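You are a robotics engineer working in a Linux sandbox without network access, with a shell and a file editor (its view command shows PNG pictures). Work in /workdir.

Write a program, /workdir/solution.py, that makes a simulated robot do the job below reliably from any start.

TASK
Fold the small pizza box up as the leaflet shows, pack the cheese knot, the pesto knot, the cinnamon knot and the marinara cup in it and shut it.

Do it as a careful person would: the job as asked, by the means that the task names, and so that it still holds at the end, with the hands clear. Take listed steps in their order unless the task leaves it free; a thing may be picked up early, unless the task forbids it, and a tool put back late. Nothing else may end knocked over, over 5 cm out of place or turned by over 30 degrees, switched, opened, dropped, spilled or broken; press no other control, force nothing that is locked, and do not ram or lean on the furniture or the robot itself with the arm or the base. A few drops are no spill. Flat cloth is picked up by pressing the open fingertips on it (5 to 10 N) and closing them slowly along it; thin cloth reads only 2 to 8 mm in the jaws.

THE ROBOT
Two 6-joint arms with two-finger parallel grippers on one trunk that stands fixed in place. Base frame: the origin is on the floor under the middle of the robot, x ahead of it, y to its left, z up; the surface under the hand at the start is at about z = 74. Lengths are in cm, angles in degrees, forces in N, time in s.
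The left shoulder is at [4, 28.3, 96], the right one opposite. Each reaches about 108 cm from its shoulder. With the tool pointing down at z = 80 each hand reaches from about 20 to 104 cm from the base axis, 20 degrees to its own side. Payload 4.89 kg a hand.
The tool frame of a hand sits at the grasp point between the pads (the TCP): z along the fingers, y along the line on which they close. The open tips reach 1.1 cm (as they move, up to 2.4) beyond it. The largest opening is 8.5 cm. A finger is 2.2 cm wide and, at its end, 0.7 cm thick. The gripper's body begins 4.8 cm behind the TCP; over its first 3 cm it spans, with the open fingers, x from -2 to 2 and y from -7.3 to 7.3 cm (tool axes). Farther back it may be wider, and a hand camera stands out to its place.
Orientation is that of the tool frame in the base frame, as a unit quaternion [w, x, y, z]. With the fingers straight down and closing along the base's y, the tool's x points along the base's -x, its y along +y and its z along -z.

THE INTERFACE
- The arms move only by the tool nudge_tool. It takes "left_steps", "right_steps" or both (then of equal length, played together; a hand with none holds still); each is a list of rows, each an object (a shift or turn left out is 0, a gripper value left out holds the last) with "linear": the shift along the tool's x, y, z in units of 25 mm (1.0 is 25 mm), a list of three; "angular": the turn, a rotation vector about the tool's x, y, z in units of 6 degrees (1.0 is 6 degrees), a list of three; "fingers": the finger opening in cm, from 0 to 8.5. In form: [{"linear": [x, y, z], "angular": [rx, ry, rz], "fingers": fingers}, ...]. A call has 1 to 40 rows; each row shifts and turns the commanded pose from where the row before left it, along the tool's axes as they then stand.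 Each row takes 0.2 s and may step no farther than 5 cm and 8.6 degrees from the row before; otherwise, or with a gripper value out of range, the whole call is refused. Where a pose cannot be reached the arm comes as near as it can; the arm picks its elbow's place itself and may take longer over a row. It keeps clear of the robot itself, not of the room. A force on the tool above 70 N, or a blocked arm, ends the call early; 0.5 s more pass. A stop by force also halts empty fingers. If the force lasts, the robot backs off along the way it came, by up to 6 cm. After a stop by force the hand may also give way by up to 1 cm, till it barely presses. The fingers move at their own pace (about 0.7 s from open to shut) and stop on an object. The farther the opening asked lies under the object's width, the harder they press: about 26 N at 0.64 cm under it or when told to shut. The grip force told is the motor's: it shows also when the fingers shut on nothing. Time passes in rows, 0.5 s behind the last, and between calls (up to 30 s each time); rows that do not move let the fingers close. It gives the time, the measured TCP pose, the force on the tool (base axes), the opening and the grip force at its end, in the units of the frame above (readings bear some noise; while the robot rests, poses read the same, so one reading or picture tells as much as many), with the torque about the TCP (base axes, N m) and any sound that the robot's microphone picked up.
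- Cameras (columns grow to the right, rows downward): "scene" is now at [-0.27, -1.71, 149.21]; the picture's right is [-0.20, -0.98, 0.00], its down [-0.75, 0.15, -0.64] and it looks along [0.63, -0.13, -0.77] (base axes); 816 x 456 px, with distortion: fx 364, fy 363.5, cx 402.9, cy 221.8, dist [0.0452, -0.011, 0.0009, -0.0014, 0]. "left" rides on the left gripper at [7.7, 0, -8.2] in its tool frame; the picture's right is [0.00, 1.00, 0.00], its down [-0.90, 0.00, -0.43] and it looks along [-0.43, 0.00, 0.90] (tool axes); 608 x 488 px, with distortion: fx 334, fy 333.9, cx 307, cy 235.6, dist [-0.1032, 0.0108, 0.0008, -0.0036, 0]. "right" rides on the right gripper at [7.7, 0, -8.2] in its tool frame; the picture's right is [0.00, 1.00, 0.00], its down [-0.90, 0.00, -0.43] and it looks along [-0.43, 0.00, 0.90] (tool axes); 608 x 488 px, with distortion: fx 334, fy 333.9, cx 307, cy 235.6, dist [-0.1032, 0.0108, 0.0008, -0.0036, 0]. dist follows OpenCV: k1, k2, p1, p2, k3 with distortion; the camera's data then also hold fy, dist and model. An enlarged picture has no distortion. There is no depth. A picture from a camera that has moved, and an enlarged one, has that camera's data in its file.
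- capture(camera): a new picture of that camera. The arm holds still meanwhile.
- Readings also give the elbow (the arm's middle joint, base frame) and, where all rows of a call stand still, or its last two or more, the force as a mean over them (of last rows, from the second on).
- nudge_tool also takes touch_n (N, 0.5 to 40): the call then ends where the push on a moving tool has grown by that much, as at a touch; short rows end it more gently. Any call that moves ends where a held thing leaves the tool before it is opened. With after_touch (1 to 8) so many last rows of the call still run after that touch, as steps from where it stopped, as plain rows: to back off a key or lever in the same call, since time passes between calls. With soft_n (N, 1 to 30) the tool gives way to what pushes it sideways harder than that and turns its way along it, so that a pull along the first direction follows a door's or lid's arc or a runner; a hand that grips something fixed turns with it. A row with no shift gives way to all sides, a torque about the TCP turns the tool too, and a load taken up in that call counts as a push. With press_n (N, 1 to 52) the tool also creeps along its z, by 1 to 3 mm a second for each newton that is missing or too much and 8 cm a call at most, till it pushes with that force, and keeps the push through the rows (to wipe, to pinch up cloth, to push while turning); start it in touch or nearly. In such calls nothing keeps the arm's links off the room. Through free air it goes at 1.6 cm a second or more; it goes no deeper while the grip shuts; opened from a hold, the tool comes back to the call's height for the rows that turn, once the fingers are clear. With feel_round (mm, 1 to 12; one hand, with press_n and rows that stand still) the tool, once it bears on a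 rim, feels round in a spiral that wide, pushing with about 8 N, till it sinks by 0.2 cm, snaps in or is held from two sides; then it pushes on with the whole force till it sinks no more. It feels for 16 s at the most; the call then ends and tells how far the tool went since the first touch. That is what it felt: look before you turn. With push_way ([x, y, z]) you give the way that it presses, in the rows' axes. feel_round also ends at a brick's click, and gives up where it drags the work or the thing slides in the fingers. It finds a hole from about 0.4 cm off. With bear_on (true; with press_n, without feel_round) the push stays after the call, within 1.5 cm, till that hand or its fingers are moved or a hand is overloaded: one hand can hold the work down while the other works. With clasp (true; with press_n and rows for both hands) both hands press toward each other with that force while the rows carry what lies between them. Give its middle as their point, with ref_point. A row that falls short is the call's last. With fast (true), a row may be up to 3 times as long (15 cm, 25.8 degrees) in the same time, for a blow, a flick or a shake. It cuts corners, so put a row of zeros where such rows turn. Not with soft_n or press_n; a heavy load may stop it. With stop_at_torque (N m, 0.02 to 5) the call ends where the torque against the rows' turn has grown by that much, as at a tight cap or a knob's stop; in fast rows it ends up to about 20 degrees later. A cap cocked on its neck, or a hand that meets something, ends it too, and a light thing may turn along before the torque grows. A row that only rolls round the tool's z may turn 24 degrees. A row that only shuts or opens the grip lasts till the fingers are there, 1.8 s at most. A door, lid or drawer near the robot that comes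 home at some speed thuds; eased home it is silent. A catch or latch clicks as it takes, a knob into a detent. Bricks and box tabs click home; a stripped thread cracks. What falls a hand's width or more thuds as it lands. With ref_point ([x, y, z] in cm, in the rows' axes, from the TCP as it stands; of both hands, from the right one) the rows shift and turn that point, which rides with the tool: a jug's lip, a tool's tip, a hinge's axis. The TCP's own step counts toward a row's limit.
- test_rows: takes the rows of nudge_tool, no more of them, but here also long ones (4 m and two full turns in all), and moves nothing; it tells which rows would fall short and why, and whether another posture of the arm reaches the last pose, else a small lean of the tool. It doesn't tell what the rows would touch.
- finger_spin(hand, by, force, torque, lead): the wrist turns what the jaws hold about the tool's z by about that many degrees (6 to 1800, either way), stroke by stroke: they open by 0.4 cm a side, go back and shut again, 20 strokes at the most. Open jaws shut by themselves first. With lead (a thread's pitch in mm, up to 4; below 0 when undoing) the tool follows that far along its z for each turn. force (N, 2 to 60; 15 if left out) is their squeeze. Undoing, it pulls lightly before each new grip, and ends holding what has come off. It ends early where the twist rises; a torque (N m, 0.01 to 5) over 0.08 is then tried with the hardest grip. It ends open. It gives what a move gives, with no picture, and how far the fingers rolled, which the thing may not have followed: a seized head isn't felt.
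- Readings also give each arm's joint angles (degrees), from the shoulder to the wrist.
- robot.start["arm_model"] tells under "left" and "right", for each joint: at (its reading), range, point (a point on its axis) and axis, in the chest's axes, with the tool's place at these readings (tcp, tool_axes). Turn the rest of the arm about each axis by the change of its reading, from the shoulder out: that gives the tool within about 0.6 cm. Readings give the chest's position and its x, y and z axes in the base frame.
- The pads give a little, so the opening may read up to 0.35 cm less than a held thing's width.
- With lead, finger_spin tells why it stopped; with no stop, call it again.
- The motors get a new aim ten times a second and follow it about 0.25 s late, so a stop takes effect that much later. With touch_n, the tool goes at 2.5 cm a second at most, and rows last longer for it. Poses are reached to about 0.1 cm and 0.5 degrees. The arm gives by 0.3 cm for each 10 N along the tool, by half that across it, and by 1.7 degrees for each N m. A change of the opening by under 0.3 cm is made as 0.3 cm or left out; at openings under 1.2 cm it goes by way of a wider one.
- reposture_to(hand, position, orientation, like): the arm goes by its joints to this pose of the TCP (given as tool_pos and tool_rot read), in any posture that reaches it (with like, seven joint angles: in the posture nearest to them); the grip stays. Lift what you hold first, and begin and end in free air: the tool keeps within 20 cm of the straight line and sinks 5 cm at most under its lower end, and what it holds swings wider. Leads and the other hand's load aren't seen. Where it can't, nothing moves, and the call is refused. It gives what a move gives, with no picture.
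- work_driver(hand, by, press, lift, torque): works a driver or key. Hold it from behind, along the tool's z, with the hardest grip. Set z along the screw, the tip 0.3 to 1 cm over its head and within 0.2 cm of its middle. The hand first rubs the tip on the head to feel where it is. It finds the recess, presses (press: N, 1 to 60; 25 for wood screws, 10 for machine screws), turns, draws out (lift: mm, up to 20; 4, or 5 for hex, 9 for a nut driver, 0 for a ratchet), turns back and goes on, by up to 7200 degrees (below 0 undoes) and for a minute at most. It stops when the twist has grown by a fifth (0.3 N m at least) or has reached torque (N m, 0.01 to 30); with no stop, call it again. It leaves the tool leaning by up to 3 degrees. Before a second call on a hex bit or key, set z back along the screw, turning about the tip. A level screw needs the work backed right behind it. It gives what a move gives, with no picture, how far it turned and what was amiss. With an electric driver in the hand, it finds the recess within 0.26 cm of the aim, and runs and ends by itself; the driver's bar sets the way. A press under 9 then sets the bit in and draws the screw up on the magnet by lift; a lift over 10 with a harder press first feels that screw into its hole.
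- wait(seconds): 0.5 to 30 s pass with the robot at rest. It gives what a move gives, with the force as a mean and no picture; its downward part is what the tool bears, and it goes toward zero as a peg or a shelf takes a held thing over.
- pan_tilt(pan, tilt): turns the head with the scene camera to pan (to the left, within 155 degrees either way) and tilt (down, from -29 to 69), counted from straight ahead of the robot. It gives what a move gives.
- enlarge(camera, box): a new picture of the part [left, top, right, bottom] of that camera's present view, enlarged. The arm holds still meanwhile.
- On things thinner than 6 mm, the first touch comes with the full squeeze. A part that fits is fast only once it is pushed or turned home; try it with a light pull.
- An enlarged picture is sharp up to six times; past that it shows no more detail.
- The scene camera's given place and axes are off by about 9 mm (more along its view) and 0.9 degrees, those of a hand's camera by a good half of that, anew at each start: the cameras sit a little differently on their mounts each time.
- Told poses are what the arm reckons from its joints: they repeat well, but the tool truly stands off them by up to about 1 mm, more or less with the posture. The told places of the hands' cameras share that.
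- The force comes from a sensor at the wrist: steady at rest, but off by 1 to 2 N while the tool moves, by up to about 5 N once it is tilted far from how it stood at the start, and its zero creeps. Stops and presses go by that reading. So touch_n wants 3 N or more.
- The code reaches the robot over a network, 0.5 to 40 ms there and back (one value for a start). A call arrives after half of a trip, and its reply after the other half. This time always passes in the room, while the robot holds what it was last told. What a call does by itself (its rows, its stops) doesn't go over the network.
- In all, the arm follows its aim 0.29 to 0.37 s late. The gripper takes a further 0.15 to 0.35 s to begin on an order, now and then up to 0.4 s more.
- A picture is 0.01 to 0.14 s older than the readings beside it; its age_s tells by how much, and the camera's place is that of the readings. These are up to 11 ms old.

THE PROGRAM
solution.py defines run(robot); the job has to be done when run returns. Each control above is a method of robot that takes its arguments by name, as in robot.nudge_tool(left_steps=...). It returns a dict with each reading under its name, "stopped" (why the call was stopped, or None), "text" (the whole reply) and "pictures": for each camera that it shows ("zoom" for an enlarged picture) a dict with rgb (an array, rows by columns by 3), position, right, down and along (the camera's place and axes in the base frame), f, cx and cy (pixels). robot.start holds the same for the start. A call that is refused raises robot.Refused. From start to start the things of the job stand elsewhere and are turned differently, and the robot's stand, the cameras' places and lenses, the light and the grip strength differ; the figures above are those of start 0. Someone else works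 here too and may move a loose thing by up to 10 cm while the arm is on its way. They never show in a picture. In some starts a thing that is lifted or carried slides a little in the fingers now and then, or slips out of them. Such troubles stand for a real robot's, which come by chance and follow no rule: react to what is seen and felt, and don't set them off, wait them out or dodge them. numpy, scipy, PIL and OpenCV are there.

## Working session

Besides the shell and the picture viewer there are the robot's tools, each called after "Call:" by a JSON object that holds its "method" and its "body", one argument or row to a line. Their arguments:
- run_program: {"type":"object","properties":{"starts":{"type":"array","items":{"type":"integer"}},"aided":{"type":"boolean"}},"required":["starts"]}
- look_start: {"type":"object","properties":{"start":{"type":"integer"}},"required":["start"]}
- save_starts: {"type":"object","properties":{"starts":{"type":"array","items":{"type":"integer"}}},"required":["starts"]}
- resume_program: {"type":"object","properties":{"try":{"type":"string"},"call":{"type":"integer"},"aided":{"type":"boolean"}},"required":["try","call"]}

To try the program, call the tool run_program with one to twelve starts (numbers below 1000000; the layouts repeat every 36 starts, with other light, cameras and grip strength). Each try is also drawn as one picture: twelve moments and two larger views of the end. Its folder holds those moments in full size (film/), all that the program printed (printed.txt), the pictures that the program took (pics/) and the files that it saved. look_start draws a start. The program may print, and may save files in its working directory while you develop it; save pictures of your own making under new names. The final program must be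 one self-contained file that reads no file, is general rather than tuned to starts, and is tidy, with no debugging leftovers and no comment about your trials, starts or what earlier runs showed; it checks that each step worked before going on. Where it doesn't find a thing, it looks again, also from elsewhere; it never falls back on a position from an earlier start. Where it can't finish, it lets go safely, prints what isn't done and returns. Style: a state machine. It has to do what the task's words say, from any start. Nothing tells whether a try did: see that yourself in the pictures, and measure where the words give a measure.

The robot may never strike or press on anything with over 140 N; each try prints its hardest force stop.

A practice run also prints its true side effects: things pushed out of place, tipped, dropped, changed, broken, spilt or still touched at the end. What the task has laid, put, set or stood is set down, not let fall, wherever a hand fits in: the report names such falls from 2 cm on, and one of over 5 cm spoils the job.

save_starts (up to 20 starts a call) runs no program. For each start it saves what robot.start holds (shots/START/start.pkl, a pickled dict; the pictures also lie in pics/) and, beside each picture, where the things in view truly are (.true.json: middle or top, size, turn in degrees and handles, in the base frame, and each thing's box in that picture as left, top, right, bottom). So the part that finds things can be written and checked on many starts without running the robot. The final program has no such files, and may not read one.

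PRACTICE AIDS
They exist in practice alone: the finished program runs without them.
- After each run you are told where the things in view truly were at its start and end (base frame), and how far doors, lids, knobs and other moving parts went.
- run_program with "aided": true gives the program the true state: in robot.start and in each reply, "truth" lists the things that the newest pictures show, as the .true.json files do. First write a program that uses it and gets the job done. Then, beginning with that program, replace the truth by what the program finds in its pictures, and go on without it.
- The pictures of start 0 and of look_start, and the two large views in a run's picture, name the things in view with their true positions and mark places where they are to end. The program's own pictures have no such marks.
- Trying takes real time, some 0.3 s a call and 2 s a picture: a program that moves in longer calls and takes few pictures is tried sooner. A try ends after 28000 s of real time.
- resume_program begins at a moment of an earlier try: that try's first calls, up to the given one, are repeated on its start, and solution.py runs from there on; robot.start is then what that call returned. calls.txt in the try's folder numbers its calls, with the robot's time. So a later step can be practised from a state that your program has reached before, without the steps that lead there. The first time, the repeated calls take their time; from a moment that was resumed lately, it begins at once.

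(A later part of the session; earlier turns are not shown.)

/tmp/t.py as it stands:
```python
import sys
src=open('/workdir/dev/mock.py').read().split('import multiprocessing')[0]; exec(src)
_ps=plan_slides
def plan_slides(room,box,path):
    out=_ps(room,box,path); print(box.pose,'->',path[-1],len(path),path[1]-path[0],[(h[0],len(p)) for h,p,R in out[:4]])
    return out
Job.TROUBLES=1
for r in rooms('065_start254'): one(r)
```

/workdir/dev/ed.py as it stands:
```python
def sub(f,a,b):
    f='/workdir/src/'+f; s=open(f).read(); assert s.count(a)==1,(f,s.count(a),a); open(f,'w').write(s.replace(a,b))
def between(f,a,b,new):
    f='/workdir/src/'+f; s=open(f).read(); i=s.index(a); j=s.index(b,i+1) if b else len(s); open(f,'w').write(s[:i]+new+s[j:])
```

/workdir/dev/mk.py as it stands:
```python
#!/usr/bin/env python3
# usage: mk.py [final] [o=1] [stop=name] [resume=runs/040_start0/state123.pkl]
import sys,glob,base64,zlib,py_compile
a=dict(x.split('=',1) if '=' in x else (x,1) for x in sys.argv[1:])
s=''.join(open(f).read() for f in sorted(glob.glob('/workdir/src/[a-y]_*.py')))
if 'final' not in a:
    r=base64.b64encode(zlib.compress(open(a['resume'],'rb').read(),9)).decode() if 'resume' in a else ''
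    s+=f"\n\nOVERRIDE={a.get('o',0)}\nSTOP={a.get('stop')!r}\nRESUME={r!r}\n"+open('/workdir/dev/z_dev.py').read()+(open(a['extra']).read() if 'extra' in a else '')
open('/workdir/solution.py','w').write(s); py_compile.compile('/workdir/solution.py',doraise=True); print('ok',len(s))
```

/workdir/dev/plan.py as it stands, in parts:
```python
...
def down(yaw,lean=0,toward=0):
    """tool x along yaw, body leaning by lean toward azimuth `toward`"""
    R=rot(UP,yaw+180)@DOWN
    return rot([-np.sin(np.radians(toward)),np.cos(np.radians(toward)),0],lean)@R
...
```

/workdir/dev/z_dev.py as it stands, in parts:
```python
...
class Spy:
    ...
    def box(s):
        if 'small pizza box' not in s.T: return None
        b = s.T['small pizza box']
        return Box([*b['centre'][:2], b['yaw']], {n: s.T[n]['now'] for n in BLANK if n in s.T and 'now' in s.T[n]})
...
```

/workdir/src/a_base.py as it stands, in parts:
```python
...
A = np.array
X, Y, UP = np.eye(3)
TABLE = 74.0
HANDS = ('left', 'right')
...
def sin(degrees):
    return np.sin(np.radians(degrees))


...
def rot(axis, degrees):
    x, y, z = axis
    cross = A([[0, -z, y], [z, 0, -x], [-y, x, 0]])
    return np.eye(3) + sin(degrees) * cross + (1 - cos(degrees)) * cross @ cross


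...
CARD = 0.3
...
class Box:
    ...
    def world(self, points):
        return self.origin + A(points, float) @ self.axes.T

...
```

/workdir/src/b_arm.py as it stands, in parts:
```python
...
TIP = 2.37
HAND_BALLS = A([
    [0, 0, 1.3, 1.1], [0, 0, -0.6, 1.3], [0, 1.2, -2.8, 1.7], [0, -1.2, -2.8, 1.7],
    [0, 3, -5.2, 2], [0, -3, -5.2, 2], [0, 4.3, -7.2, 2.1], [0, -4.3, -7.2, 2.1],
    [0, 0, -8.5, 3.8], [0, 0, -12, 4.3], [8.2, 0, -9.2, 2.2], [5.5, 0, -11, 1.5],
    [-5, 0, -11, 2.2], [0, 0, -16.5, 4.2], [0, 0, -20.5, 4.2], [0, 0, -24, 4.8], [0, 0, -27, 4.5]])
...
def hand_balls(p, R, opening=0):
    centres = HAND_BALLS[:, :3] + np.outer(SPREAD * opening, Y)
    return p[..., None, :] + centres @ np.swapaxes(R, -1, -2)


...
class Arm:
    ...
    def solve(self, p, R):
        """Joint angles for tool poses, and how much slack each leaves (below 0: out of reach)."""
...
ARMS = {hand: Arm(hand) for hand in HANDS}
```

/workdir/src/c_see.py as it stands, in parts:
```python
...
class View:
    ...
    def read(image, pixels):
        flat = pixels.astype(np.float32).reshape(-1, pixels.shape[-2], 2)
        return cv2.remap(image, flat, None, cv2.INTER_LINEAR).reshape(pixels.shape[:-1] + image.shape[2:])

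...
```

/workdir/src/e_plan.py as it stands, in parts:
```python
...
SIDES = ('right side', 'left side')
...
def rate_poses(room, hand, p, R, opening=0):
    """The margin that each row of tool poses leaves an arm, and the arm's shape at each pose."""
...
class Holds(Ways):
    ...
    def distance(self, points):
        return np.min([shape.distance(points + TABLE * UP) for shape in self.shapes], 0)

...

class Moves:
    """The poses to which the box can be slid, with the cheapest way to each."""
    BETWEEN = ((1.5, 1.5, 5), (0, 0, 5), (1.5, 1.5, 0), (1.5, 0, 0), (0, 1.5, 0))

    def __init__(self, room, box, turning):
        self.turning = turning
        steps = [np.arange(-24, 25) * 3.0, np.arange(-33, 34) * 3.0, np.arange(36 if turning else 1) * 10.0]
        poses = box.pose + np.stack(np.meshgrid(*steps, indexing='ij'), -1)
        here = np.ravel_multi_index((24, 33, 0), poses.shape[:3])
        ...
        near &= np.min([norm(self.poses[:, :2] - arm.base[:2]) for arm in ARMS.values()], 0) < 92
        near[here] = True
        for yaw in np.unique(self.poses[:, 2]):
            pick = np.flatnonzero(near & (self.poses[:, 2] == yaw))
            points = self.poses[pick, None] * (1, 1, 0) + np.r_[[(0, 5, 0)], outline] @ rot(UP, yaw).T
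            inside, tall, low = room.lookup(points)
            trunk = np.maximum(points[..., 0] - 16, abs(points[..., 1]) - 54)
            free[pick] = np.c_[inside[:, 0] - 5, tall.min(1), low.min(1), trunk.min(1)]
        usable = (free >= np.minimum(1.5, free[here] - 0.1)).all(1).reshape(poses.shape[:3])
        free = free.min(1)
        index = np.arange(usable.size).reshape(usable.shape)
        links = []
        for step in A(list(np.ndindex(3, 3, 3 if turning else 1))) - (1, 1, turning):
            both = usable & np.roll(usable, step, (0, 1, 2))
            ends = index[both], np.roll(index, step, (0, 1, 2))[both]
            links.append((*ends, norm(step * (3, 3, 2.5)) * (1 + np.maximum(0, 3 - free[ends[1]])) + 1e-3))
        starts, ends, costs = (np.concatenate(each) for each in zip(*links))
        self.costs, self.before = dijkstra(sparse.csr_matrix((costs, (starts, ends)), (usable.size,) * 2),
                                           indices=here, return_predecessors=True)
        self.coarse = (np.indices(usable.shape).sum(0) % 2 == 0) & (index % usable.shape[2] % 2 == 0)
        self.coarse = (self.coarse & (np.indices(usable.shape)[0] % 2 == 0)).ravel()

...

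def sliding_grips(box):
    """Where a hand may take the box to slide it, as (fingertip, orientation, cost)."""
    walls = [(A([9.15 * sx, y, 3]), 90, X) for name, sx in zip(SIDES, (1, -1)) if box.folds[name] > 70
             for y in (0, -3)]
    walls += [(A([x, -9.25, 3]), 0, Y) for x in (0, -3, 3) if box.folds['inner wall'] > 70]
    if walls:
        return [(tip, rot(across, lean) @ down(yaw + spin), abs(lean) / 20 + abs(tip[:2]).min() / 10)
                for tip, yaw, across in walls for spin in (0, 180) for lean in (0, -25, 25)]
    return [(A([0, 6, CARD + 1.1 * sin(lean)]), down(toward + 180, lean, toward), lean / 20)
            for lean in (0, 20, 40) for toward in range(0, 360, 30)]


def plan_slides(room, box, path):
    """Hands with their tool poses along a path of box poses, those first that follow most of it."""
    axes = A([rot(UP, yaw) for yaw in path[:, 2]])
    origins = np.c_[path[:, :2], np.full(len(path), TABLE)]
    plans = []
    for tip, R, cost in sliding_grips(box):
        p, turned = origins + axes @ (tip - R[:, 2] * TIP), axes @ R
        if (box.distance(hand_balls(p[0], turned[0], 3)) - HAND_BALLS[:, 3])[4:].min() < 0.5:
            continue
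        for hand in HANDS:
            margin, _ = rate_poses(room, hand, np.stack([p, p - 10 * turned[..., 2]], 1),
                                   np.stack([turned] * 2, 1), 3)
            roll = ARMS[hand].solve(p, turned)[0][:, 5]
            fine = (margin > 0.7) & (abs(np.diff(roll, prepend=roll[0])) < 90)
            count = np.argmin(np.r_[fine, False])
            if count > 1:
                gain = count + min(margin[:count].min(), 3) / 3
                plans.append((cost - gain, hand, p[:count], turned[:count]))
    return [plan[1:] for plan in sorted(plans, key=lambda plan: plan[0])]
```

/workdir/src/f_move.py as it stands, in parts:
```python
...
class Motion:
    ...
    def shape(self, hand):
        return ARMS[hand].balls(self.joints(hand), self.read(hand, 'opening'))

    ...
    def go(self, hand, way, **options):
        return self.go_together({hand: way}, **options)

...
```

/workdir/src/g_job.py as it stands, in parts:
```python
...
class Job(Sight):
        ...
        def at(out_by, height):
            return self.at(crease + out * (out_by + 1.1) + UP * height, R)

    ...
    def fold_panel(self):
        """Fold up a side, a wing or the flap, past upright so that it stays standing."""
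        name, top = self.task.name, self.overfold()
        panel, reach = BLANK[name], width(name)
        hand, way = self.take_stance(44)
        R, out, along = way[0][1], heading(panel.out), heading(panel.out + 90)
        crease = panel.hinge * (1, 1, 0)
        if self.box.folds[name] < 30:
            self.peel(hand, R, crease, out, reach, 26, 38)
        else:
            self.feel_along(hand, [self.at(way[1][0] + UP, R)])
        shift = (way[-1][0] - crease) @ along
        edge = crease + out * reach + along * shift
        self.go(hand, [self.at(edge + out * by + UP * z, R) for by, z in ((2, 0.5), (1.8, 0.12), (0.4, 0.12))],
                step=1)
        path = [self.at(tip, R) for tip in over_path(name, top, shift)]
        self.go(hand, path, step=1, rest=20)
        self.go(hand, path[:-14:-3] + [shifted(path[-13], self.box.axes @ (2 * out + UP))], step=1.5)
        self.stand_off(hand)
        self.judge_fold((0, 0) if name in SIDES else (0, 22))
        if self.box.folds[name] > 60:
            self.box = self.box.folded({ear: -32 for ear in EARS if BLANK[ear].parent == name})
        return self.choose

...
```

```bash
cd /workdir && cat > /tmp/e.py <<'EOF'
exec(open('/workdir/dev/ed.py').read())
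between('e_plan.py','def sliding_grips(box):',None,'')
sub('e_plan.py','class Moves:','''def sliding_grips(box):
    """Where a hand may take the box to slide it, as (fingertip, orientation, cost)."""
    walls = [(A([9.15 * sx, y, 3]), 90, X) for name, sx in zip(SIDES, (1, -1)) if box.folds[name] > 70
             for y in (0, -3)]
    walls += [(A([x, -9.25, 3]), 0, Y) for x in (0, -3, 3) if box.folds['inner wall'] > 70]
    grips = [(tip, rot(across, lean) @ down(yaw + spin), abs(lean) / 20 + abs(tip[:2]).min() / 10)
             for lean in (0, -25, 25) for tip, yaw, across in walls for spin in (0, 180)]
    grips = grips or [(A([0, 6, CARD + 1.1 * sin(lean)]), down(toward + 180, lean, toward), lean / 20)
                      for lean in (0, 20, 40) for toward in range(0, 360, 30)]
    hands = A([box.world(hand_balls(tip - R[:, 2] * TIP, R, 3)) for tip, R, _ in grips])
    gaps = (box.distance(hands) - HAND_BALLS[:, 3])[:, 4:].min(1)
    return [grip for grip, gap in zip(grips, gaps) if gap > 0.5]


def rate_grip(room, hand, poses, tip, R):
    """The margin that one grip leaves at each pose of the box, and the tool's places and turns."""
    axes = Rotation.from_rotvec(poses[:, 2:] * UP, degrees=True).as_matrix()
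    p, R = poses * (1, 1, 0) + TABLE * UP + axes @ (tip - R[:, 2] * TIP), axes @ R
    return rate_poses(room, hand, np.stack([p, p - 10 * R[..., 2]], 1), np.stack([R, R], 1), 3)[0], p, R


def grip_margins(room, box, poses):
    """How well some hand can take the box at each of the poses."""
    margins = np.full(len(poses), -9.0)
    for (tip, R, _), hand in product(sliding_grips(box), HANDS):
        poor = margins < 3
        if poor.any():
            margins[poor] = np.maximum(margins[poor], rate_grip(room, hand, poses[poor], tip, R)[0])
    return margins


def plan_slides(room, box, path):
    """Hands with their tool poses along a path of box poses, those first that follow most of it."""
    plans = []
    for (tip, R, cost), hand in product(sliding_grips(box), HANDS):
        margin, p, turned = rate_grip(room, hand, path, tip, R)
        roll = ARMS[hand].solve(p, turned)[0][:, 5]
        count = np.argmin(np.r_[(margin > 0.7) & (abs(np.diff(roll, prepend=roll[0])) < 90), False])
        if count > 1:
            plans.append((cost - count - min(margin[:count].min(), 3) / 3, hand, p[:count], turned[:count]))
    return [plan[1:] for plan in sorted(plans, key=lambda plan: plan[0])]


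class Moves:''')
sub('e_plan.py','''        usable = (free >= np.minimum(1.5, free[here] - 0.1)).all(1).reshape(poses.shape[:3])
        free = free.min(1)
''','''        usable = (free >= np.minimum(1.5, free[here] - 0.1)).all(1)
        grip = np.zeros(len(usable))
        grip[usable] = grip_margins(room, box, self.poses[usable])
        usable = (usable & (grip >= min(1.2, grip[here]))).reshape(poses.shape[:3])
        free = np.minimum(free.min(1), grip)
''')
sub('g_job.py','''        self.go(hand, [self.at(edge + out * by + UP * z, R) for by, z in ((2, 0.5), (1.8, 0.12), (0.4, 0.12))],
                step=1)
''','''        approach = [edge + out * by + UP * height for by, height in ((2, 0.5), (1.8, 0.12), (0.4, 0.12))]
        self.go(hand, [self.at(tip, R) for tip in approach], step=1)
''')
s=open('/workdir/src/e_plan.py').read().rstrip('\n')+'\n'; open('/workdir/src/e_plan.py','w').write(s)
EOF
python3 /tmp/e.py && awk 'length>110 {print FILENAME": "FNR}' src/*.py; tail -3 src/e_plan.py; OMP_NUM_THREADS=1 python3 /tmp/t.py | cut -c1-250; (OMP_NUM_THREADS=1 timeout 3000 python3 dev/mock.py 065 060 059 044 045 046 047 048 049 050 051 > /tmp/mock.txt 2>&1; echo done >> /tmp/mock.txt) & sleep 530; cat /tmp/mock.txt | wc -l
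```

```text
            path = np.r_[path, [end[:3]]]
        path[:, 2] = np.unwrap(path[:, 2], period=360)
        return path
[  48.23  -68.28 -137.28] -> [  42.23  -59.28 -137.28] 5 [-3.  0.  0.] [('r', 5), ('r', 5), ('r', 5), ('r', 5)]
[  41.44  -60.02 -137.28] -> [ 41.44 -57.02  22.72] 18 [ 0. -3.  0.] [('r', 18), ('r', 18), ('r', 13), ('r', 12)]
[ 40.44 -57.44  22.72] -> [  40.44  -54.44 -177.28] 21 [  0.  -3. -10.] [('r', 21), ('r', 21), ('r', 21), ('r', 19)]
[  40.46  -54.98 -177.28] -> [ 34.46 -75.98 -17.28] 17 [ 0.  0. 10.] [('r', 17), ('r', 17), ('r', 17), ('r', 17)]
   BAD flap left slack -0.1 gap 0.8 [-4.   37.75  0.12] ['<module>', 'one', 'run', 'fold_panel', 'go', 'go_together']
   BAD flap left slack -0.1 gap 0.8 [-4.   37.75  0.12] ['<module>', 'one', 'run', 'fold_panel', 'go', 'go_together']
   BAD flap left slack -0.1 gap 0.8 [-4.   37.75  0.12] ['<module>', 'one', 'run', 'fold_panel', 'go', 'go_together']
   BAD flap left slack -0.1 gap 0.8 [-4.   37.75  0.12] ['<module>', 'one', 'run', 'fold_panel', 'go', 'go_together']
   BAD flap left slack -0.1 gap 0.8 [-4.   37.75  0.12] ['<module>', 'one', 'run', 'fold_panel', 'go', 'go_together']
   BAD flap left slack -0.1 gap 0.8 [-4.   37.75  0.12] ['<module>', 'one', 'run', 'fold_panel', 'go', 'go_together']
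   BAD flap left slack -0.1 gap 0.8 [-4.   37.75  0.12] ['<module>', 'one', 'run', 'fold_panel', 'go', 'go_together']
   BAD flap left slack -0.1 gap 0.8 [-4.   37.75  0.12] ['<module>', 'one', 'run', 'fold_panel', 'go', 'go_together']
   BAD flap left slack -0.1 gap 0.8 [-4.   37.75  0.12] ['<module>', 'one', 'run', 'fold_panel', 'go', 'go_together']
   BAD flap left slack -0.1 gap 0.8 [-4.   37.75  0.12] ['<module>', 'one', 'run', 'fold_panel', 'go', 'go_together']
   BAD flap left slack -0.1 gap 0.8 [-4.   37.75  0.12] ['<module>', 'one', 'run', 'fold_panel', 'go', 'go_together']
   BAD flap left slack -0.1 gap 0.8 [-4.   37.75  0.12] ['<module>', 'one', 'run', 'fold_panel', 'go', 'go_together']
   BAD flap left slack -0.1 gap 0.8 [-4.   37.75  0.12] ['<module>', 'one', 'run', 'fold_panel', 'go', 'go_together']
   BAD flap left slack -0.1 gap 0.8 [-4.   37.75  0.12] ['<module>', 'one', 'run', 'fold_panel', 'go', 'go_together']
   BAD flap left slack -0.1 gap 0.8 [-4.   37.75  0.12] ['<module>', 'one', 'run', 'fold_panel', 'go', 'go_together']
   BAD flap left slack -0.1 gap 0.8 [-4.   32.62  2.76] ['<module>', 'one', 'run', 'fold_panel', 'go', 'go_together']
   BAD flap left slack -0.1 gap 0.8 [-4.   32.62  2.76] ['<module>', 'one', 'run', 'fold_panel', 'go', 'go_together']
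   BAD flap left slack -0.1 gap 0.8 [-4.   32.62  2.76] ['<module>', 'one', 'run', 'fold_panel', 'go', 'go_together']
   BAD flap left slack -0.1 gap 0.8 [-4.   32.62  2.76] ['<module>', 'one', 'run', 'fold_panel', 'go', 'go_together']
   BAD flap left slack -0.1 gap 0.8 [-4.   32.62  2.76] ['<module>', 'one', 'run', 'fold_panel', 'go', 'go_together']
   BAD flap left slack -0.1 gap 0.8 [-4.   32.62  2.76] ['<module>', 'one', 'run', 'fold_panel', 'go', 'go_together']
   BAD flap left slack -0.1 gap 0.8 [-4.   32.62  2.76] ['<module>', 'one', 'run', 'fold_panel', 'go', 'go_together']
[ 33.11 -76.69 -17.28] -> [ 30.11 -61.69 -47.28] 6 [0. 3. 0.] [('r', 6), ('r', 6), ('r', 6), ('r', 6)]
[ 30.84 -62.49 -47.28] -> [  42.84  -53.49 -167.28] 13 [  0.   0. -10.] [('r', 13), ('r', 13), ('r', 13), ('r', 13)]
065_start254 SLIDE@0 ls@18 SLIDE@65 rs@95 rfe@141 lfe@175 rbe@212 m0.5 SLIDE@245 lbe@280 fw@321 SLIDE@368 iw@399 rw@463 f@509 SLIDE@556 lw@572 SLIDE@620 l@643 r@670 ck@705 pk@739 ck@768 mc@799 s@824 calls 357 cpu 13
96
```

```bash
cd /workdir && sleep 60; tail -1 /tmp/mock.txt | cut -c1-100; grep -v "calls" /tmp/mock.txt | cut -c1-90 | sort | uniq -c | sort -rn | head; grep -c calls /tmp/mock.txt; grep calls /tmp/mock.txt | grep -vc " s@"; grep -c CRAMP /tmp/mock.txt; awk '/calls/{n=gsub(/SLIDE/,"SLIDE"); s+=n; k++; if ($NF>m) m=$NF} END {print s/k, m}' /tmp/mock.txt
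```

```text
done
     15    BAD flap left slack -0.1 gap 0.8 [-4.   37.75  0.12] ['mapstar', 'one', 'run', 'fold_pa
      7    BAD flap left slack -0.1 gap 0.8 [-4.   32.62  2.76] ['mapstar', 'one', 'run', 'fold_pa
      2    BAD right side left slack 3.5 gap -0.0 [ -6.15 -16.11  18.19] ['take_stance', 'travel',
      1 done
      1    BAD front wall left slack -0.1 gap 2.2 [ -0.   -22.05   0.2 ] ['mapstar', 'one', 'run',
      1    BAD front wall left slack -0.1 gap 1.9 [  0.   -22.05   0.2 ] ['mapstar', 'one', 'run',
69
0
9
4.26087 25
```

```bash
cd /workdir && python3 dev/mk.py o=0
```

```text
ok 105533
```

Call:
{"method": "run_program", "body": {
  "starts": [326,327,331,333,334,341,354,355,362,339,358,345],
  "aided": true
}}

```text
start 326: the program ran to its end; ended at 1191 s after 484 calls; force stops 0; side effects: none; picture: runs/066_start326/film.png
truly, at the start (base frame, cm): small pizza box middle [48.3, -68.1, 74.1], turned -137.0 degrees; cheese knot middle [53.9, -9.1, 75.7], turned -138.0 degrees; small pizza box inside top [48.4, -68.2, 74.3], turned -137.0 degrees; pesto knot middle [47.7, -14.8, 75.7], turned -88.0 degrees; cinnamon knot middle [59.5, -15.4, 75.7], turned -38.0 degrees; marinara cup middle [53.3, -21.0, 75.7], turned -138.0 degrees; small pizza box left side middle [56.9, -60.2, 74.1], turned to 0.0 degrees (shut 90.0, open 0.0); order tray middle [53.6, -15.1, 74.6], turned -138.0 degrees; small pizza box left front ear middle [48.5, -51.2, 74.1], turned to -0.0 degrees (shut 90.0, open 0.0); small pizza box front wall middle [40.0, -59.2, 74.1], turned to -0.0 degrees (shut 90.0, open 0.0); small pizza box wall top middle [38.0, -57.0, 74.1], turned to -0.0 degrees (shut 90.0, open 0.0); small pizza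 box left back ear middle [65.2, -69.1, 74.1], turned to 0.0 degrees (shut 90.0, open 0.0); small pizza box inner wall middle [36.1, -55.0, 74.1], turned to -0.0 degrees (shut 90.0, open 0.0); small pizza box back wall middle [56.6, -77.1, 74.1], turned to -0.0 degrees (shut 90.0, open 0.0); box leaflet middle [79.2, -55.2, 87.3], turned -73.0 degrees; small pizza box right side middle [39.7, -76.1, 74.1], turned to 0.0 degrees (shut 90.0, open 0.0)
truly, at the end (base frame, cm): small pizza box middle [36.3, -37.2, 74.1], turned -163.0 degrees; cheese knot middle [34.3, -41.7, 75.6], turned -142.0 degrees; small pizza box inside top [36.4, -37.4, 74.3], turned -163.0 degrees; pesto knot middle [40.8, -39.6, 75.6], turned -89.0 degrees; cinnamon knot middle [32.4, -35.0, 75.6], turned -44.0 degrees; marinara cup middle [38.7, -33.1, 75.6], turned -132.0 degrees; small pizza box wall top middle [33.6, -28.3, 79.2], turned to 92.9 degrees (shut 90.0, open 0.0); small pizza box front wall middle [33.5, -27.9, 76.7], turned to 89.5 degrees (shut 90.0, open 0.0); small pizza box inner wall middle [33.7, -28.6, 76.7], turned to 86.3 degrees (shut 90.0, open 0.0); small pizza box lid flap middle [33.8, -29.0, 76.5], turned to 86.2 degrees (shut 90.0, open 0.0); small pizza box lid middle [36.5, -37.8, 78.9], turned to 93.7 degrees (shut 90.0, open 0.0); small pizza box left lid wing middle [44.7, -35.0, 76.9], turned to 91.0 degrees (shut 90.0, open 0.0); small pizza box left side middle [45.0, -34.5, 76.7], turned to 91.3 degrees (shut 90.0, open 0.0); small pizza box left back ear middle [45.0, -44.3, 76.6], turned to 90.4 degrees (shut 90.0, open 0.0); small pizza box back wall middle [39.1, -46.5, 76.7], turned to 88.4 degrees (shut 90.0, open 0.0); small pizza box right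 lid wing middle [28.2, -40.1, 76.9], turned to 92.0 degrees (shut 90.0, open 0.0)
truly, parts that move: small pizza box left side turns from 90 (shut) to 0 (open) degrees: 0 at the start, 0 to 158.7 on the way, 91.3 at the end; small pizza box left front ear turns from 90 (shut) to 0 (open) degrees: -0 at the start, -71.4 to 167.7 on the way, 89.6 at the end; small pizza box front wall turns from 90 (shut) to 0 (open) degrees: -0 at the start, -0.4 to 90.3 on the way, 89.5 at the end; small pizza box wall top turns from 90 (shut) to 0 (open) degrees: -0 at the start, -0 to 97.7 on the way, 92.9 at the end; small pizza box left back ear turns from 90 (shut) to 0 (open) degrees: 0 at the start, -71.3 to 160.6 on the way, 90.4 at the end; small pizza box inner wall turns from 90 (shut) to 0 (open) degrees: -0 at the start, -0 to 100.9 on the way, 86.3 at the end; small pizza box back wall turns from 90 (shut) to 0 (open) degrees: -0 at the start, -0.3 to 90.5 on the way, 88.4 at the end; small pizza box right side turns from 90 (shut) to 0 (open) degrees: 0 at the start, 0 to 159 on the way, 90.7 at the end

start 327: the program ran to its end; ended at 1140 s after 471 calls; force stops 0; side effects: none; picture: runs/066_start327/film.png
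truly, at the start (base frame, cm): small pizza box middle [47.9, -57.4, 74.1], turned 162.0 degrees; cheese knot middle [35.3, -8.4, 75.7], turned -98.0 degrees; small pizza box inside top [47.8, -57.5, 74.3], turned 162.0 degrees; pesto knot middle [34.1, -16.7, 75.7], turned -48.0 degrees; cinnamon knot middle [43.7, -9.6, 75.7], turned 2.0 degrees; marinara cup middle [42.5, -17.9, 75.7], turned -98.0 degrees; small pizza box back wall middle [44.0, -69.0, 74.1], turned to -0.0 degrees (shut 90.0, open 0.0); small pizza box right back ear middle [33.0, -65.2, 74.1], turned to 0.0 degrees (shut 90.0, open 0.0); small pizza box right side middle [36.8, -53.6, 74.1], turned to 0.0 degrees (shut 90.0, open 0.0); small pizza box left back ear middle [55.2, -72.6, 74.1], turned to 0.0 degrees (shut 90.0, open 0.0); small pizza box left side middle [59.0, -61.1, 74.1], turned to 0.0 degrees (shut 90.0, open 0.0); small pizza box lid middle [40.3, -80.1, 74.1], turned to 0.0 degrees (shut 90.0, open 0.0); small pizza box right lid wing middle [30.1, -77.0, 74.1], turned to 0.0 degrees (shut 90.0, open 0.0); small pizza box front wall middle [51.8, -45.7, 74.1], turned to -0.0 degrees (shut 90.0, open 0.0); small pizza box right front ear middle [40.7, -42.0, 74.1], turned to -0.0 degrees (shut 90.0, open 0.0); order tray middle [38.9, -13.2, 74.6], turned -98.0 degrees
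truly, at the end (base frame, cm): small pizza box middle [40.5, -51.6, 74.1], turned -171.0 degrees; cheese knot middle [37.8, -55.7, 75.6], turned -104.0 degrees; small pizza box inside top [40.5, -51.8, 74.3], turned -171.0 degrees; pesto knot middle [44.7, -54.5, 75.6], turned -54.0 degrees; cinnamon knot middle [37.0, -48.8, 75.6], turned -3.0 degrees; marinara cup middle [43.5, -47.8, 75.6], turned -101.0 degrees; small pizza box wall top middle [39.0, -42.4, 79.2], turned to 92.0 degrees (shut 90.0, open 0.0); small pizza box front wall middle [39.0, -42.0, 76.7], turned to 89.5 degrees (shut 90.0, open 0.0); small pizza box inner wall middle [39.1, -42.8, 76.7], turned to 87.2 degrees (shut 90.0, open 0.0); small pizza box lid flap middle [39.2, -43.2, 76.5], turned to 86.1 degrees (shut 90.0, open 0.0); small pizza box lid middle [40.6, -52.3, 78.9], turned to 93.8 degrees (shut 90.0, open 0.0); small pizza box left lid wing middle [49.1, -50.6, 76.9], turned to 92.0 degrees (shut 90.0, open 0.0); small pizza box left side middle [49.5, -50.2, 76.7], turned to 91.3 degrees (shut 90.0, open 0.0); small pizza box left back ear middle [48.1, -59.7, 76.6], turned to 93.5 degrees (shut 90.0, open 0.0); small pizza box back wall middle [42.1, -61.2, 76.7], turned to 88.3 degrees (shut 90.0, open 0.0); order tray middle [38.9, -13.2, 74.6], turned -98.0 degrees
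truly, parts that move: small pizza box back wall turns from 90 (shut) to 0 (open) degrees: -0 at the start, -0.4 to 90.6 on the way, 88.3 at the end; small pizza box right back ear turns from 90 (shut) to 0 (open) degrees: 0 at the start, -71.5 to 162.6 on the way, 91.8 at the end; small pizza box right side turns from 90 (shut) to 0 (open) degrees: 0 at the start, 0 to 158.8 on the way, 90.4 at the end; small pizza box left back ear turns from 90 (shut) to 0 (open) degrees: 0 at the start, -71.8 to 165.4 on the way, 93.5 at the end; small pizza box left side turns from 90 (shut) to 0 (open) degrees: 0 at the start, 0 to 158.9 on the way, 91.3 at the end; small pizza box lid turns from 90 (shut) to 0 (open) degrees: 0 at the start, 0 to 93.8 on the way, 93.8 at the end; small pizza box right lid wing turns from 90 (shut) to 0 (open) degrees: 0 at the start, 0 to 156.9 on the way, 91 at the end; small pizza box front wall turns from 90 (shut) to 0 (open) degrees: -0 at the start, -0.9 to 89.8 on the way, 89.5 at the end

start 331: the program ran to its end; ended at 1071 s after 452 calls; force stops 0; side effects: none; picture: runs/066_start331/film.png
truly, at the start (base frame, cm): small pizza box middle [50.4, -53.0, 74.1], turned -170.0 degrees; cheese knot middle [62.0, -10.8, 75.7], turned 176.0 degrees; small pizza box inside top [50.5, -53.1, 74.3], turned -170.0 degrees; pesto knot middle [53.7, -10.2, 75.7], turned -134.0 degrees; cinnamon knot middle [61.5, -19.2, 75.7], turned -84.0 degrees; marinara cup middle [53.1, -18.6, 75.7], turned 176.0 degrees; order tray middle [57.6, -14.7, 74.6], turned 176.0 degrees; small pizza box right back ear middle [41.1, -67.0, 74.1], turned to 0.0 degrees (shut 90.0, open 0.0); small pizza box right side middle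 [38.9, -55.0, 74.1], turned to 0.0 degrees (shut 90.0, open 0.0); small pizza box back wall middle [52.6, -65.0, 74.1], turned to -0.0 degrees (shut 90.0, open 0.0); small pizza box right lid wing middle [44.1, -78.8, 74.1], turned to 0.0 degrees (shut 90.0, open 0.0); small pizza box lid middle [54.6, -76.5, 74.1], turned to 0.0 degrees (shut 90.0, open 0.0); small pizza box right front ear middle [36.8, -43.0, 74.1], turned to -0.0 degrees (shut 90.0, open 0.0); small pizza box left back ear middle [64.1, -62.9, 74.1], turned to 0.0 degrees (shut 90.0, open 0.0); small pizza box inner wall middle [47.3, -35.3, 74.1], turned to -0.0 degrees (shut 90.0, open 0.0); small pizza box front wall middle [48.3, -40.9, 74.1], turned to -0.0 degrees (shut 90.0, open 0.0)
truly, at the end (base frame, cm): small pizza box middle [44.0, -41.9, 74.1], turned -149.0 degrees; cheese knot middle [43.0, -46.7, 75.6], turned -171.0 degrees; small pizza box inside top [44.1, -42.1, 74.3], turned -149.0 degrees; pesto knot middle [48.7, -43.3, 75.6], turned -123.0 degrees; cinnamon knot middle [39.4, -40.7, 75.6], turned -94.0 degrees; marinara cup middle [45.5, -37.3, 75.6], turned 172.0 degrees; small pizza box wall top middle [39.2, -33.9, 79.2], turned to 92.8 degrees (shut 90.0, open 0.0); small pizza box front wall middle [39.0, -33.6, 76.7], turned to 89.5 degrees (shut 90.0, open 0.0); small pizza box inner wall middle [39.4, -34.2, 76.7], turned to 86.4 degrees (shut 90.0, open 0.0); small pizza box lid flap middle [39.6, -34.6, 76.5], turned to 85.8 degrees (shut 90.0, open 0.0); small pizza box lid middle [44.3, -42.5, 78.9], turned to 94.0 degrees (shut 90.0, open 0.0); small pizza box left lid wing middle [51.6, -37.9, 76.9], turned to 90.9 degrees (shut 90.0, open 0.0); small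 pizza box left side middle [51.8, -37.3, 76.7], turned to 91.3 degrees (shut 90.0, open 0.0); small pizza box left back ear middle [54.0, -46.6, 76.6], turned to 94.2 degrees (shut 90.0, open 0.0); small pizza box back wall middle [48.9, -50.3, 76.7], turned to 88.1 degrees (shut 90.0, open 0.0); small pizza box right lid wing middle [36.7, -46.7, 76.9], turned to 91.1 degrees (shut 90.0, open 0.0)
truly, parts that move: small pizza box right back ear turns from 90 (shut) to 0 (open) degrees: 0 at the start, -73.4 to 165.3 on the way, 93.2 at the end; small pizza box right side turns from 90 (shut) to 0 (open) degrees: 0 at the start, 0 to 159.4 on the way, 90.6 at the end; small pizza box back wall turns from 90 (shut) to 0 (open) degrees: -0 at the start, -0.5 to 90.6 on the way, 88.1 at the end; small pizza box right lid wing turns from 90 (shut) to 0 (open) degrees: 0 at the start, 0 to 157.3 on the way, 91.1 at the end; small pizza box lid turns from 90 (shut) to 0 (open) degrees: 0 at the start, 0 to 94 on the way, 94 at the end; small pizza box right front ear turns from 90 (shut) to 0 (open) degrees: -0 at the start, -73.5 to 161.5 on the way, 89.6 at the end; small pizza box left back ear turns from 90 (shut) to 0 (open) degrees: 0 at the start, -70.9 to 167.4 on the way, 94.2 at the end; small pizza box inner wall turns from 90 (shut) to 0 (open) degrees: -0 at the start, -0.7 to 108 on the way, 86.4 at the end

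start 333: the program ran to its end; ended at 1240 s after 513 calls; force stops 0; side effects: none; picture: runs/066_start333/film.png
truly, at the start (base frame, cm): small pizza box middle [36.6, -57.8, 74.1], turned -178.0 degrees; cheese knot middle [49.4, -16.8, 75.7], turned 156.0 degrees; small pizza box inside top [36.6, -58.0, 74.3], turned -178.0 degrees; pesto knot middle [41.7, -13.3, 75.7], turned -154.0 degrees; cinnamon knot middle [45.9, -24.4, 75.7], turned -104.0 degrees; marinara cup middle [38.3, -21.0, 75.7], turned 156.0 degrees; order tray middle [43.8, -18.9, 74.6], turned 156.0 degrees; small pizza box front wall middle [36.1, -45.6, 74.1], turned to -0.0 degrees (shut 90.0, open 0.0); small pizza box wall top middle [36.0, -42.7, 74.1], turned to -0.0 degrees (shut 90.0, open 0.0); small pizza box inner wall middle [35.9, -39.9, 74.1], turned to 0.0 degrees (shut 90.0, open 0.0); small pizza box right front ear middle [24.4, -46.0, 74.1], turned to -0.0 degrees (shut 90.0, open 0.0); small pizza box right side middle [24.9, -58.3, 74.1], turned to 0.0 degrees (shut 90.0, open 0.0); small pizza box left front ear middle [47.8, -45.2, 74.1], turned to -0.0 degrees (shut 90.0, open 0.0); small pizza box left side middle [48.3, -57.4, 74.1], turned to 0.0 degrees (shut 90.0, open 0.0); small pizza box back wall middle [37.0, -70.1, 74.1], turned to -0.0 degrees (shut 90.0, open 0.0); small pizza box right back ear middle [25.3, -70.5, 74.1], turned to 0.0 degrees (shut 90.0, open 0.0)
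truly, at the end (base frame, cm): small pizza box middle [44.7, -51.1, 74.1], turned 168.0 degrees; cheese knot middle [40.5, -53.9, 75.6], turned 165.0 degrees; small pizza box inside top [44.7, -51.3, 74.3], turned 168.0 degrees; pesto knot middle [47.2, -55.4, 75.6], turned -164.0 degrees; cinnamon knot middle [41.9, -47.3, 75.6], turned -113.0 degrees; marinara cup middle [48.9, -48.9, 75.6], turned 158.0 degrees; small pizza box wall top middle [46.7, -42.0, 79.2], turned to 92.8 degrees (shut 90.0, open 0.0); small pizza box front wall middle [46.8, -41.7, 76.7], turned to 89.5 degrees (shut 90.0, open 0.0); small pizza box lid flap middle [46.6, -42.8, 77.0], turned to 87.3 degrees (shut 90.0, open 0.0); small pizza box inner wall middle [46.7, -42.4, 76.7], turned to 86.4 degrees (shut 90.0, open 0.0); small pizza box lid middle [44.6, -51.8, 79.2], turned to 92.5 degrees (shut 90.0, open 0.0); small pizza box left lid wing middle [53.1, -53.3, 77.2], turned to 91.0 degrees (shut 90.0, open 0.0); small pizza box left side middle [53.7, -53.1, 76.7], turned to 90.3 degrees (shut 90.0, open 0.0); order tray middle [43.8, -18.9, 74.6], turned 156.0 degrees; small pizza box left back ear middle [48.9, -61.4, 76.7], turned to 94.0 degrees (shut 90.0, open 0.0); small pizza box back wall middle [42.6, -60.7, 76.7], turned to 88.0 degrees (shut 90.0, open 0.0)
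truly, parts that move: small pizza box front wall turns from 90 (shut) to 0 (open) degrees: -0 at the start, -0 to 90.5 on the way, 89.5 at the end; small pizza box wall top turns from 90 (shut) to 0 (open) degrees: -0 at the start, -0.1 to 97.4 on the way, 92.8 at the end; small pizza box inner wall turns from 90 (shut) to 0 (open) degrees: 0 at the start, 0 to 102.5 on the way, 86.4 at the end; small pizza box right front ear turns from 90 (shut) to 0 (open) degrees: -0 at the start, -74.1 to 167.5 on the way, 89.6 at the end; small pizza box right side turns from 90 (shut) to 0 (open) degrees: 0 at the start, 0 to 159.6 on the way, 90.6 at the end; small pizza box left front ear turns from 90 (shut) to 0 (open) degrees: -0 at the start, -71.2 to 166.6 on the way, 89.6 at the end; small pizza box left side turns from 90 (shut) to 0 (open) degrees: 0 at the start, 0 to 158.7 on the way, 90.3 at the end; small pizza box back wall turns from 90 (shut) to 0 (open) degrees: -0 at the start, -2.1 to 90.6 on the way, 88 at the end

start 334: the program ran to its end; ended at 1104 s after 472 calls; force stops 0; side effects: none; picture: runs/066_start334/film.png
truly, at the start (base frame, cm): small pizza box middle [48.9, -48.4, 74.1], turned 162.0 degrees; cheese knot middle [38.2, -22.4, 75.7], turned 12.0 degrees; small pizza box inside top [48.8, -48.5, 74.3], turned 162.0 degrees; pesto knot middle [46.4, -20.6, 75.7], turned 62.0 degrees; cinnamon knot middle [36.4, -14.1, 75.7], turned 112.0 degrees; marinara cup middle [44.6, -12.4, 75.7], turned 12.0 degrees; small pizza box right back ear middle [34.0, -56.3, 74.1], turned to 0.0 degrees (shut 90.0, open 0.0); small pizza box back wall middle [45.1, -60.0, 74.1], turned to -0.0 degrees (shut 90.0,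 open 0.0); small pizza box right lid wing middle [31.2, -68.1, 74.1], turned to 0.0 degrees (shut 90.0, open 0.0); small pizza box lid middle [41.5, -71.1, 74.1], turned to 0.0 degrees (shut 90.0, open 0.0); small pizza box right side middle [37.8, -44.7, 74.1], turned to 0.0 degrees (shut 90.0, open 0.0); small pizza box left back ear middle [56.2, -63.6, 74.1], turned to 0.0 degrees (shut 90.0, open 0.0); order tray middle [41.4, -17.4, 74.6], turned 12.0 degrees; small pizza box left lid wing middle [51.5, -74.8, 74.1], turned to 0.0 degrees (shut 90.0, open 0.0); small pizza box left side middle [60.0, -52.0, 74.1], turned to 0.0 degrees (shut 90.0, open 0.0); small pizza box lid flap middle [38.0, -81.8, 74.1], turned to 0.0 degrees (shut 90.0, open 0.0)
truly, at the end (base frame, cm): small pizza box middle [44.2, -51.6, 74.1], turned 154.0 degrees; cheese knot middle [39.6, -53.4, 75.6], turned -1.0 degrees; small pizza box inside top [44.1, -51.7, 74.3], turned 154.0 degrees; pesto knot middle [45.6, -56.0, 75.6], turned 73.0 degrees; cinnamon knot middle [42.4, -47.1, 75.6], turned 121.0 degrees; marinara cup middle [48.5, -50.1, 75.6], turned 13.0 degrees; small pizza box wall top middle [48.2, -43.1, 79.2], turned to 92.8 degrees (shut 90.0, open 0.0); small pizza box front wall middle [48.3, -42.8, 76.7], turned to 89.5 degrees (shut 90.0, open 0.0); small pizza box inner wall middle [48.0, -43.5, 76.7], turned to 86.4 degrees (shut 90.0, open 0.0); small pizza box lid flap middle [47.9, -43.8, 76.5], turned to 87.2 degrees (shut 90.0, open 0.0); small pizza box lid middle [43.9, -52.1, 78.9], turned to 92.9 degrees (shut 90.0, open 0.0); small pizza box left lid wing middle [51.8, -55.6, 76.9], turned to 91.5 degrees (shut 90.0, open 0.0); small pizza box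 left side middle [52.4, -55.5, 76.7], turned to 90.7 degrees (shut 90.0, open 0.0); small pizza box left back ear middle [45.8, -62.5, 76.7], turned to 92.8 degrees (shut 90.0, open 0.0); small pizza box back wall middle [40.0, -60.3, 76.7], turned to 89.2 degrees (shut 90.0, open 0.0); small pizza box right lid wing middle [36.2, -48.1, 76.9], turned to 90.9 degrees (shut 90.0, open 0.0)
truly, parts that move: small pizza box right back ear turns from 90 (shut) to 0 (open) degrees: 0 at the start, -72.2 to 162.3 on the way, 91.5 at the end; small pizza box back wall turns from 90 (shut) to 0 (open) degrees: -0 at the start, -2.4 to 90.5 on the way, 89.2 at the end; small pizza box right lid wing turns from 90 (shut) to 0 (open) degrees: 0 at the start, 0 to 157 on the way, 90.9 at the end; small pizza box lid turns from 90 (shut) to 0 (open) degrees: 0 at the start, 0 to 92.9 on the way, 92.9 at the end; small pizza box right side turns from 90 (shut) to 0 (open) degrees: 0 at the start, 0 to 159 on the way, 90.1 at the end; small pizza box left back ear turns from 90 (shut) to 0 (open) degrees: 0 at the start, -71.8 to 164.8 on the way, 92.8 at the end; small pizza box left lid wing turns from 90 (shut) to 0 (open) degrees: 0 at the start, 0 to 158 on the way, 91.5 at the end; small pizza box left side turns from 90 (shut) to 0 (open) degrees: 0 at the start, 0 to 158.9 on the way, 90.7 at the end

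start 341: the program ran to its end; ended at 1238 s after 496 calls; force stops 0; side effects: none; picture: runs/066_start341/film.png
truly, at the start (base frame, cm): small pizza box middle [44.5, -56.4, 74.1], turned 164.0 degrees; cheese knot middle [34.1, -27.2, 75.7], turned 17.0 degrees; small pizza box inside top [44.4, -56.6, 74.3], turned 164.0 degrees; pesto knot middle [42.1, -24.8, 75.7], turned 67.0 degrees; cinnamon knot middle [31.6, -19.2, 75.7], turned 117.0 degrees; marinara cup middle [39.6, -16.7, 75.7], turned 17.0 degrees; small pizza box right side middle [33.2, -53.1, 74.1], turned to 0.0 degrees (shut 90.0, open 0.0); small pizza box right front ear middle [36.7, -41.3, 74.1], turned to -0.0 degrees (shut 90.0, open 0.0); small pizza box right back ear middle [29.8, -64.8, 74.1], turned to 0.0 degrees (shut 90.0, open 0.0); small pizza box front wall middle [47.9, -44.7, 74.1], turned to -0.0 degrees (shut 90.0, open 0.0); small pizza box wall top middle [48.7, -41.9, 74.1], turned to -0.0 degrees (shut 90.0, open 0.0); small pizza box inner wall middle [49.5, -39.2, 74.1], turned to 0.0 degrees (shut 90.0, open 0.0); small pizza box back wall middle [41.0, -68.1, 74.1], turned to -0.0 degrees (shut 90.0, open 0.0); small pizza box left side middle [55.7, -59.7, 74.1], turned to 0.0 degrees (shut 90.0, open 0.0); small pizza box left front ear middle [59.1, -48.0, 74.1], turned to -0.0 degrees (shut 90.0, open 0.0); small pizza box right lid wing middle [27.3, -76.7, 74.1], turned to 0.0 degrees (shut 90.0, open 0.0)
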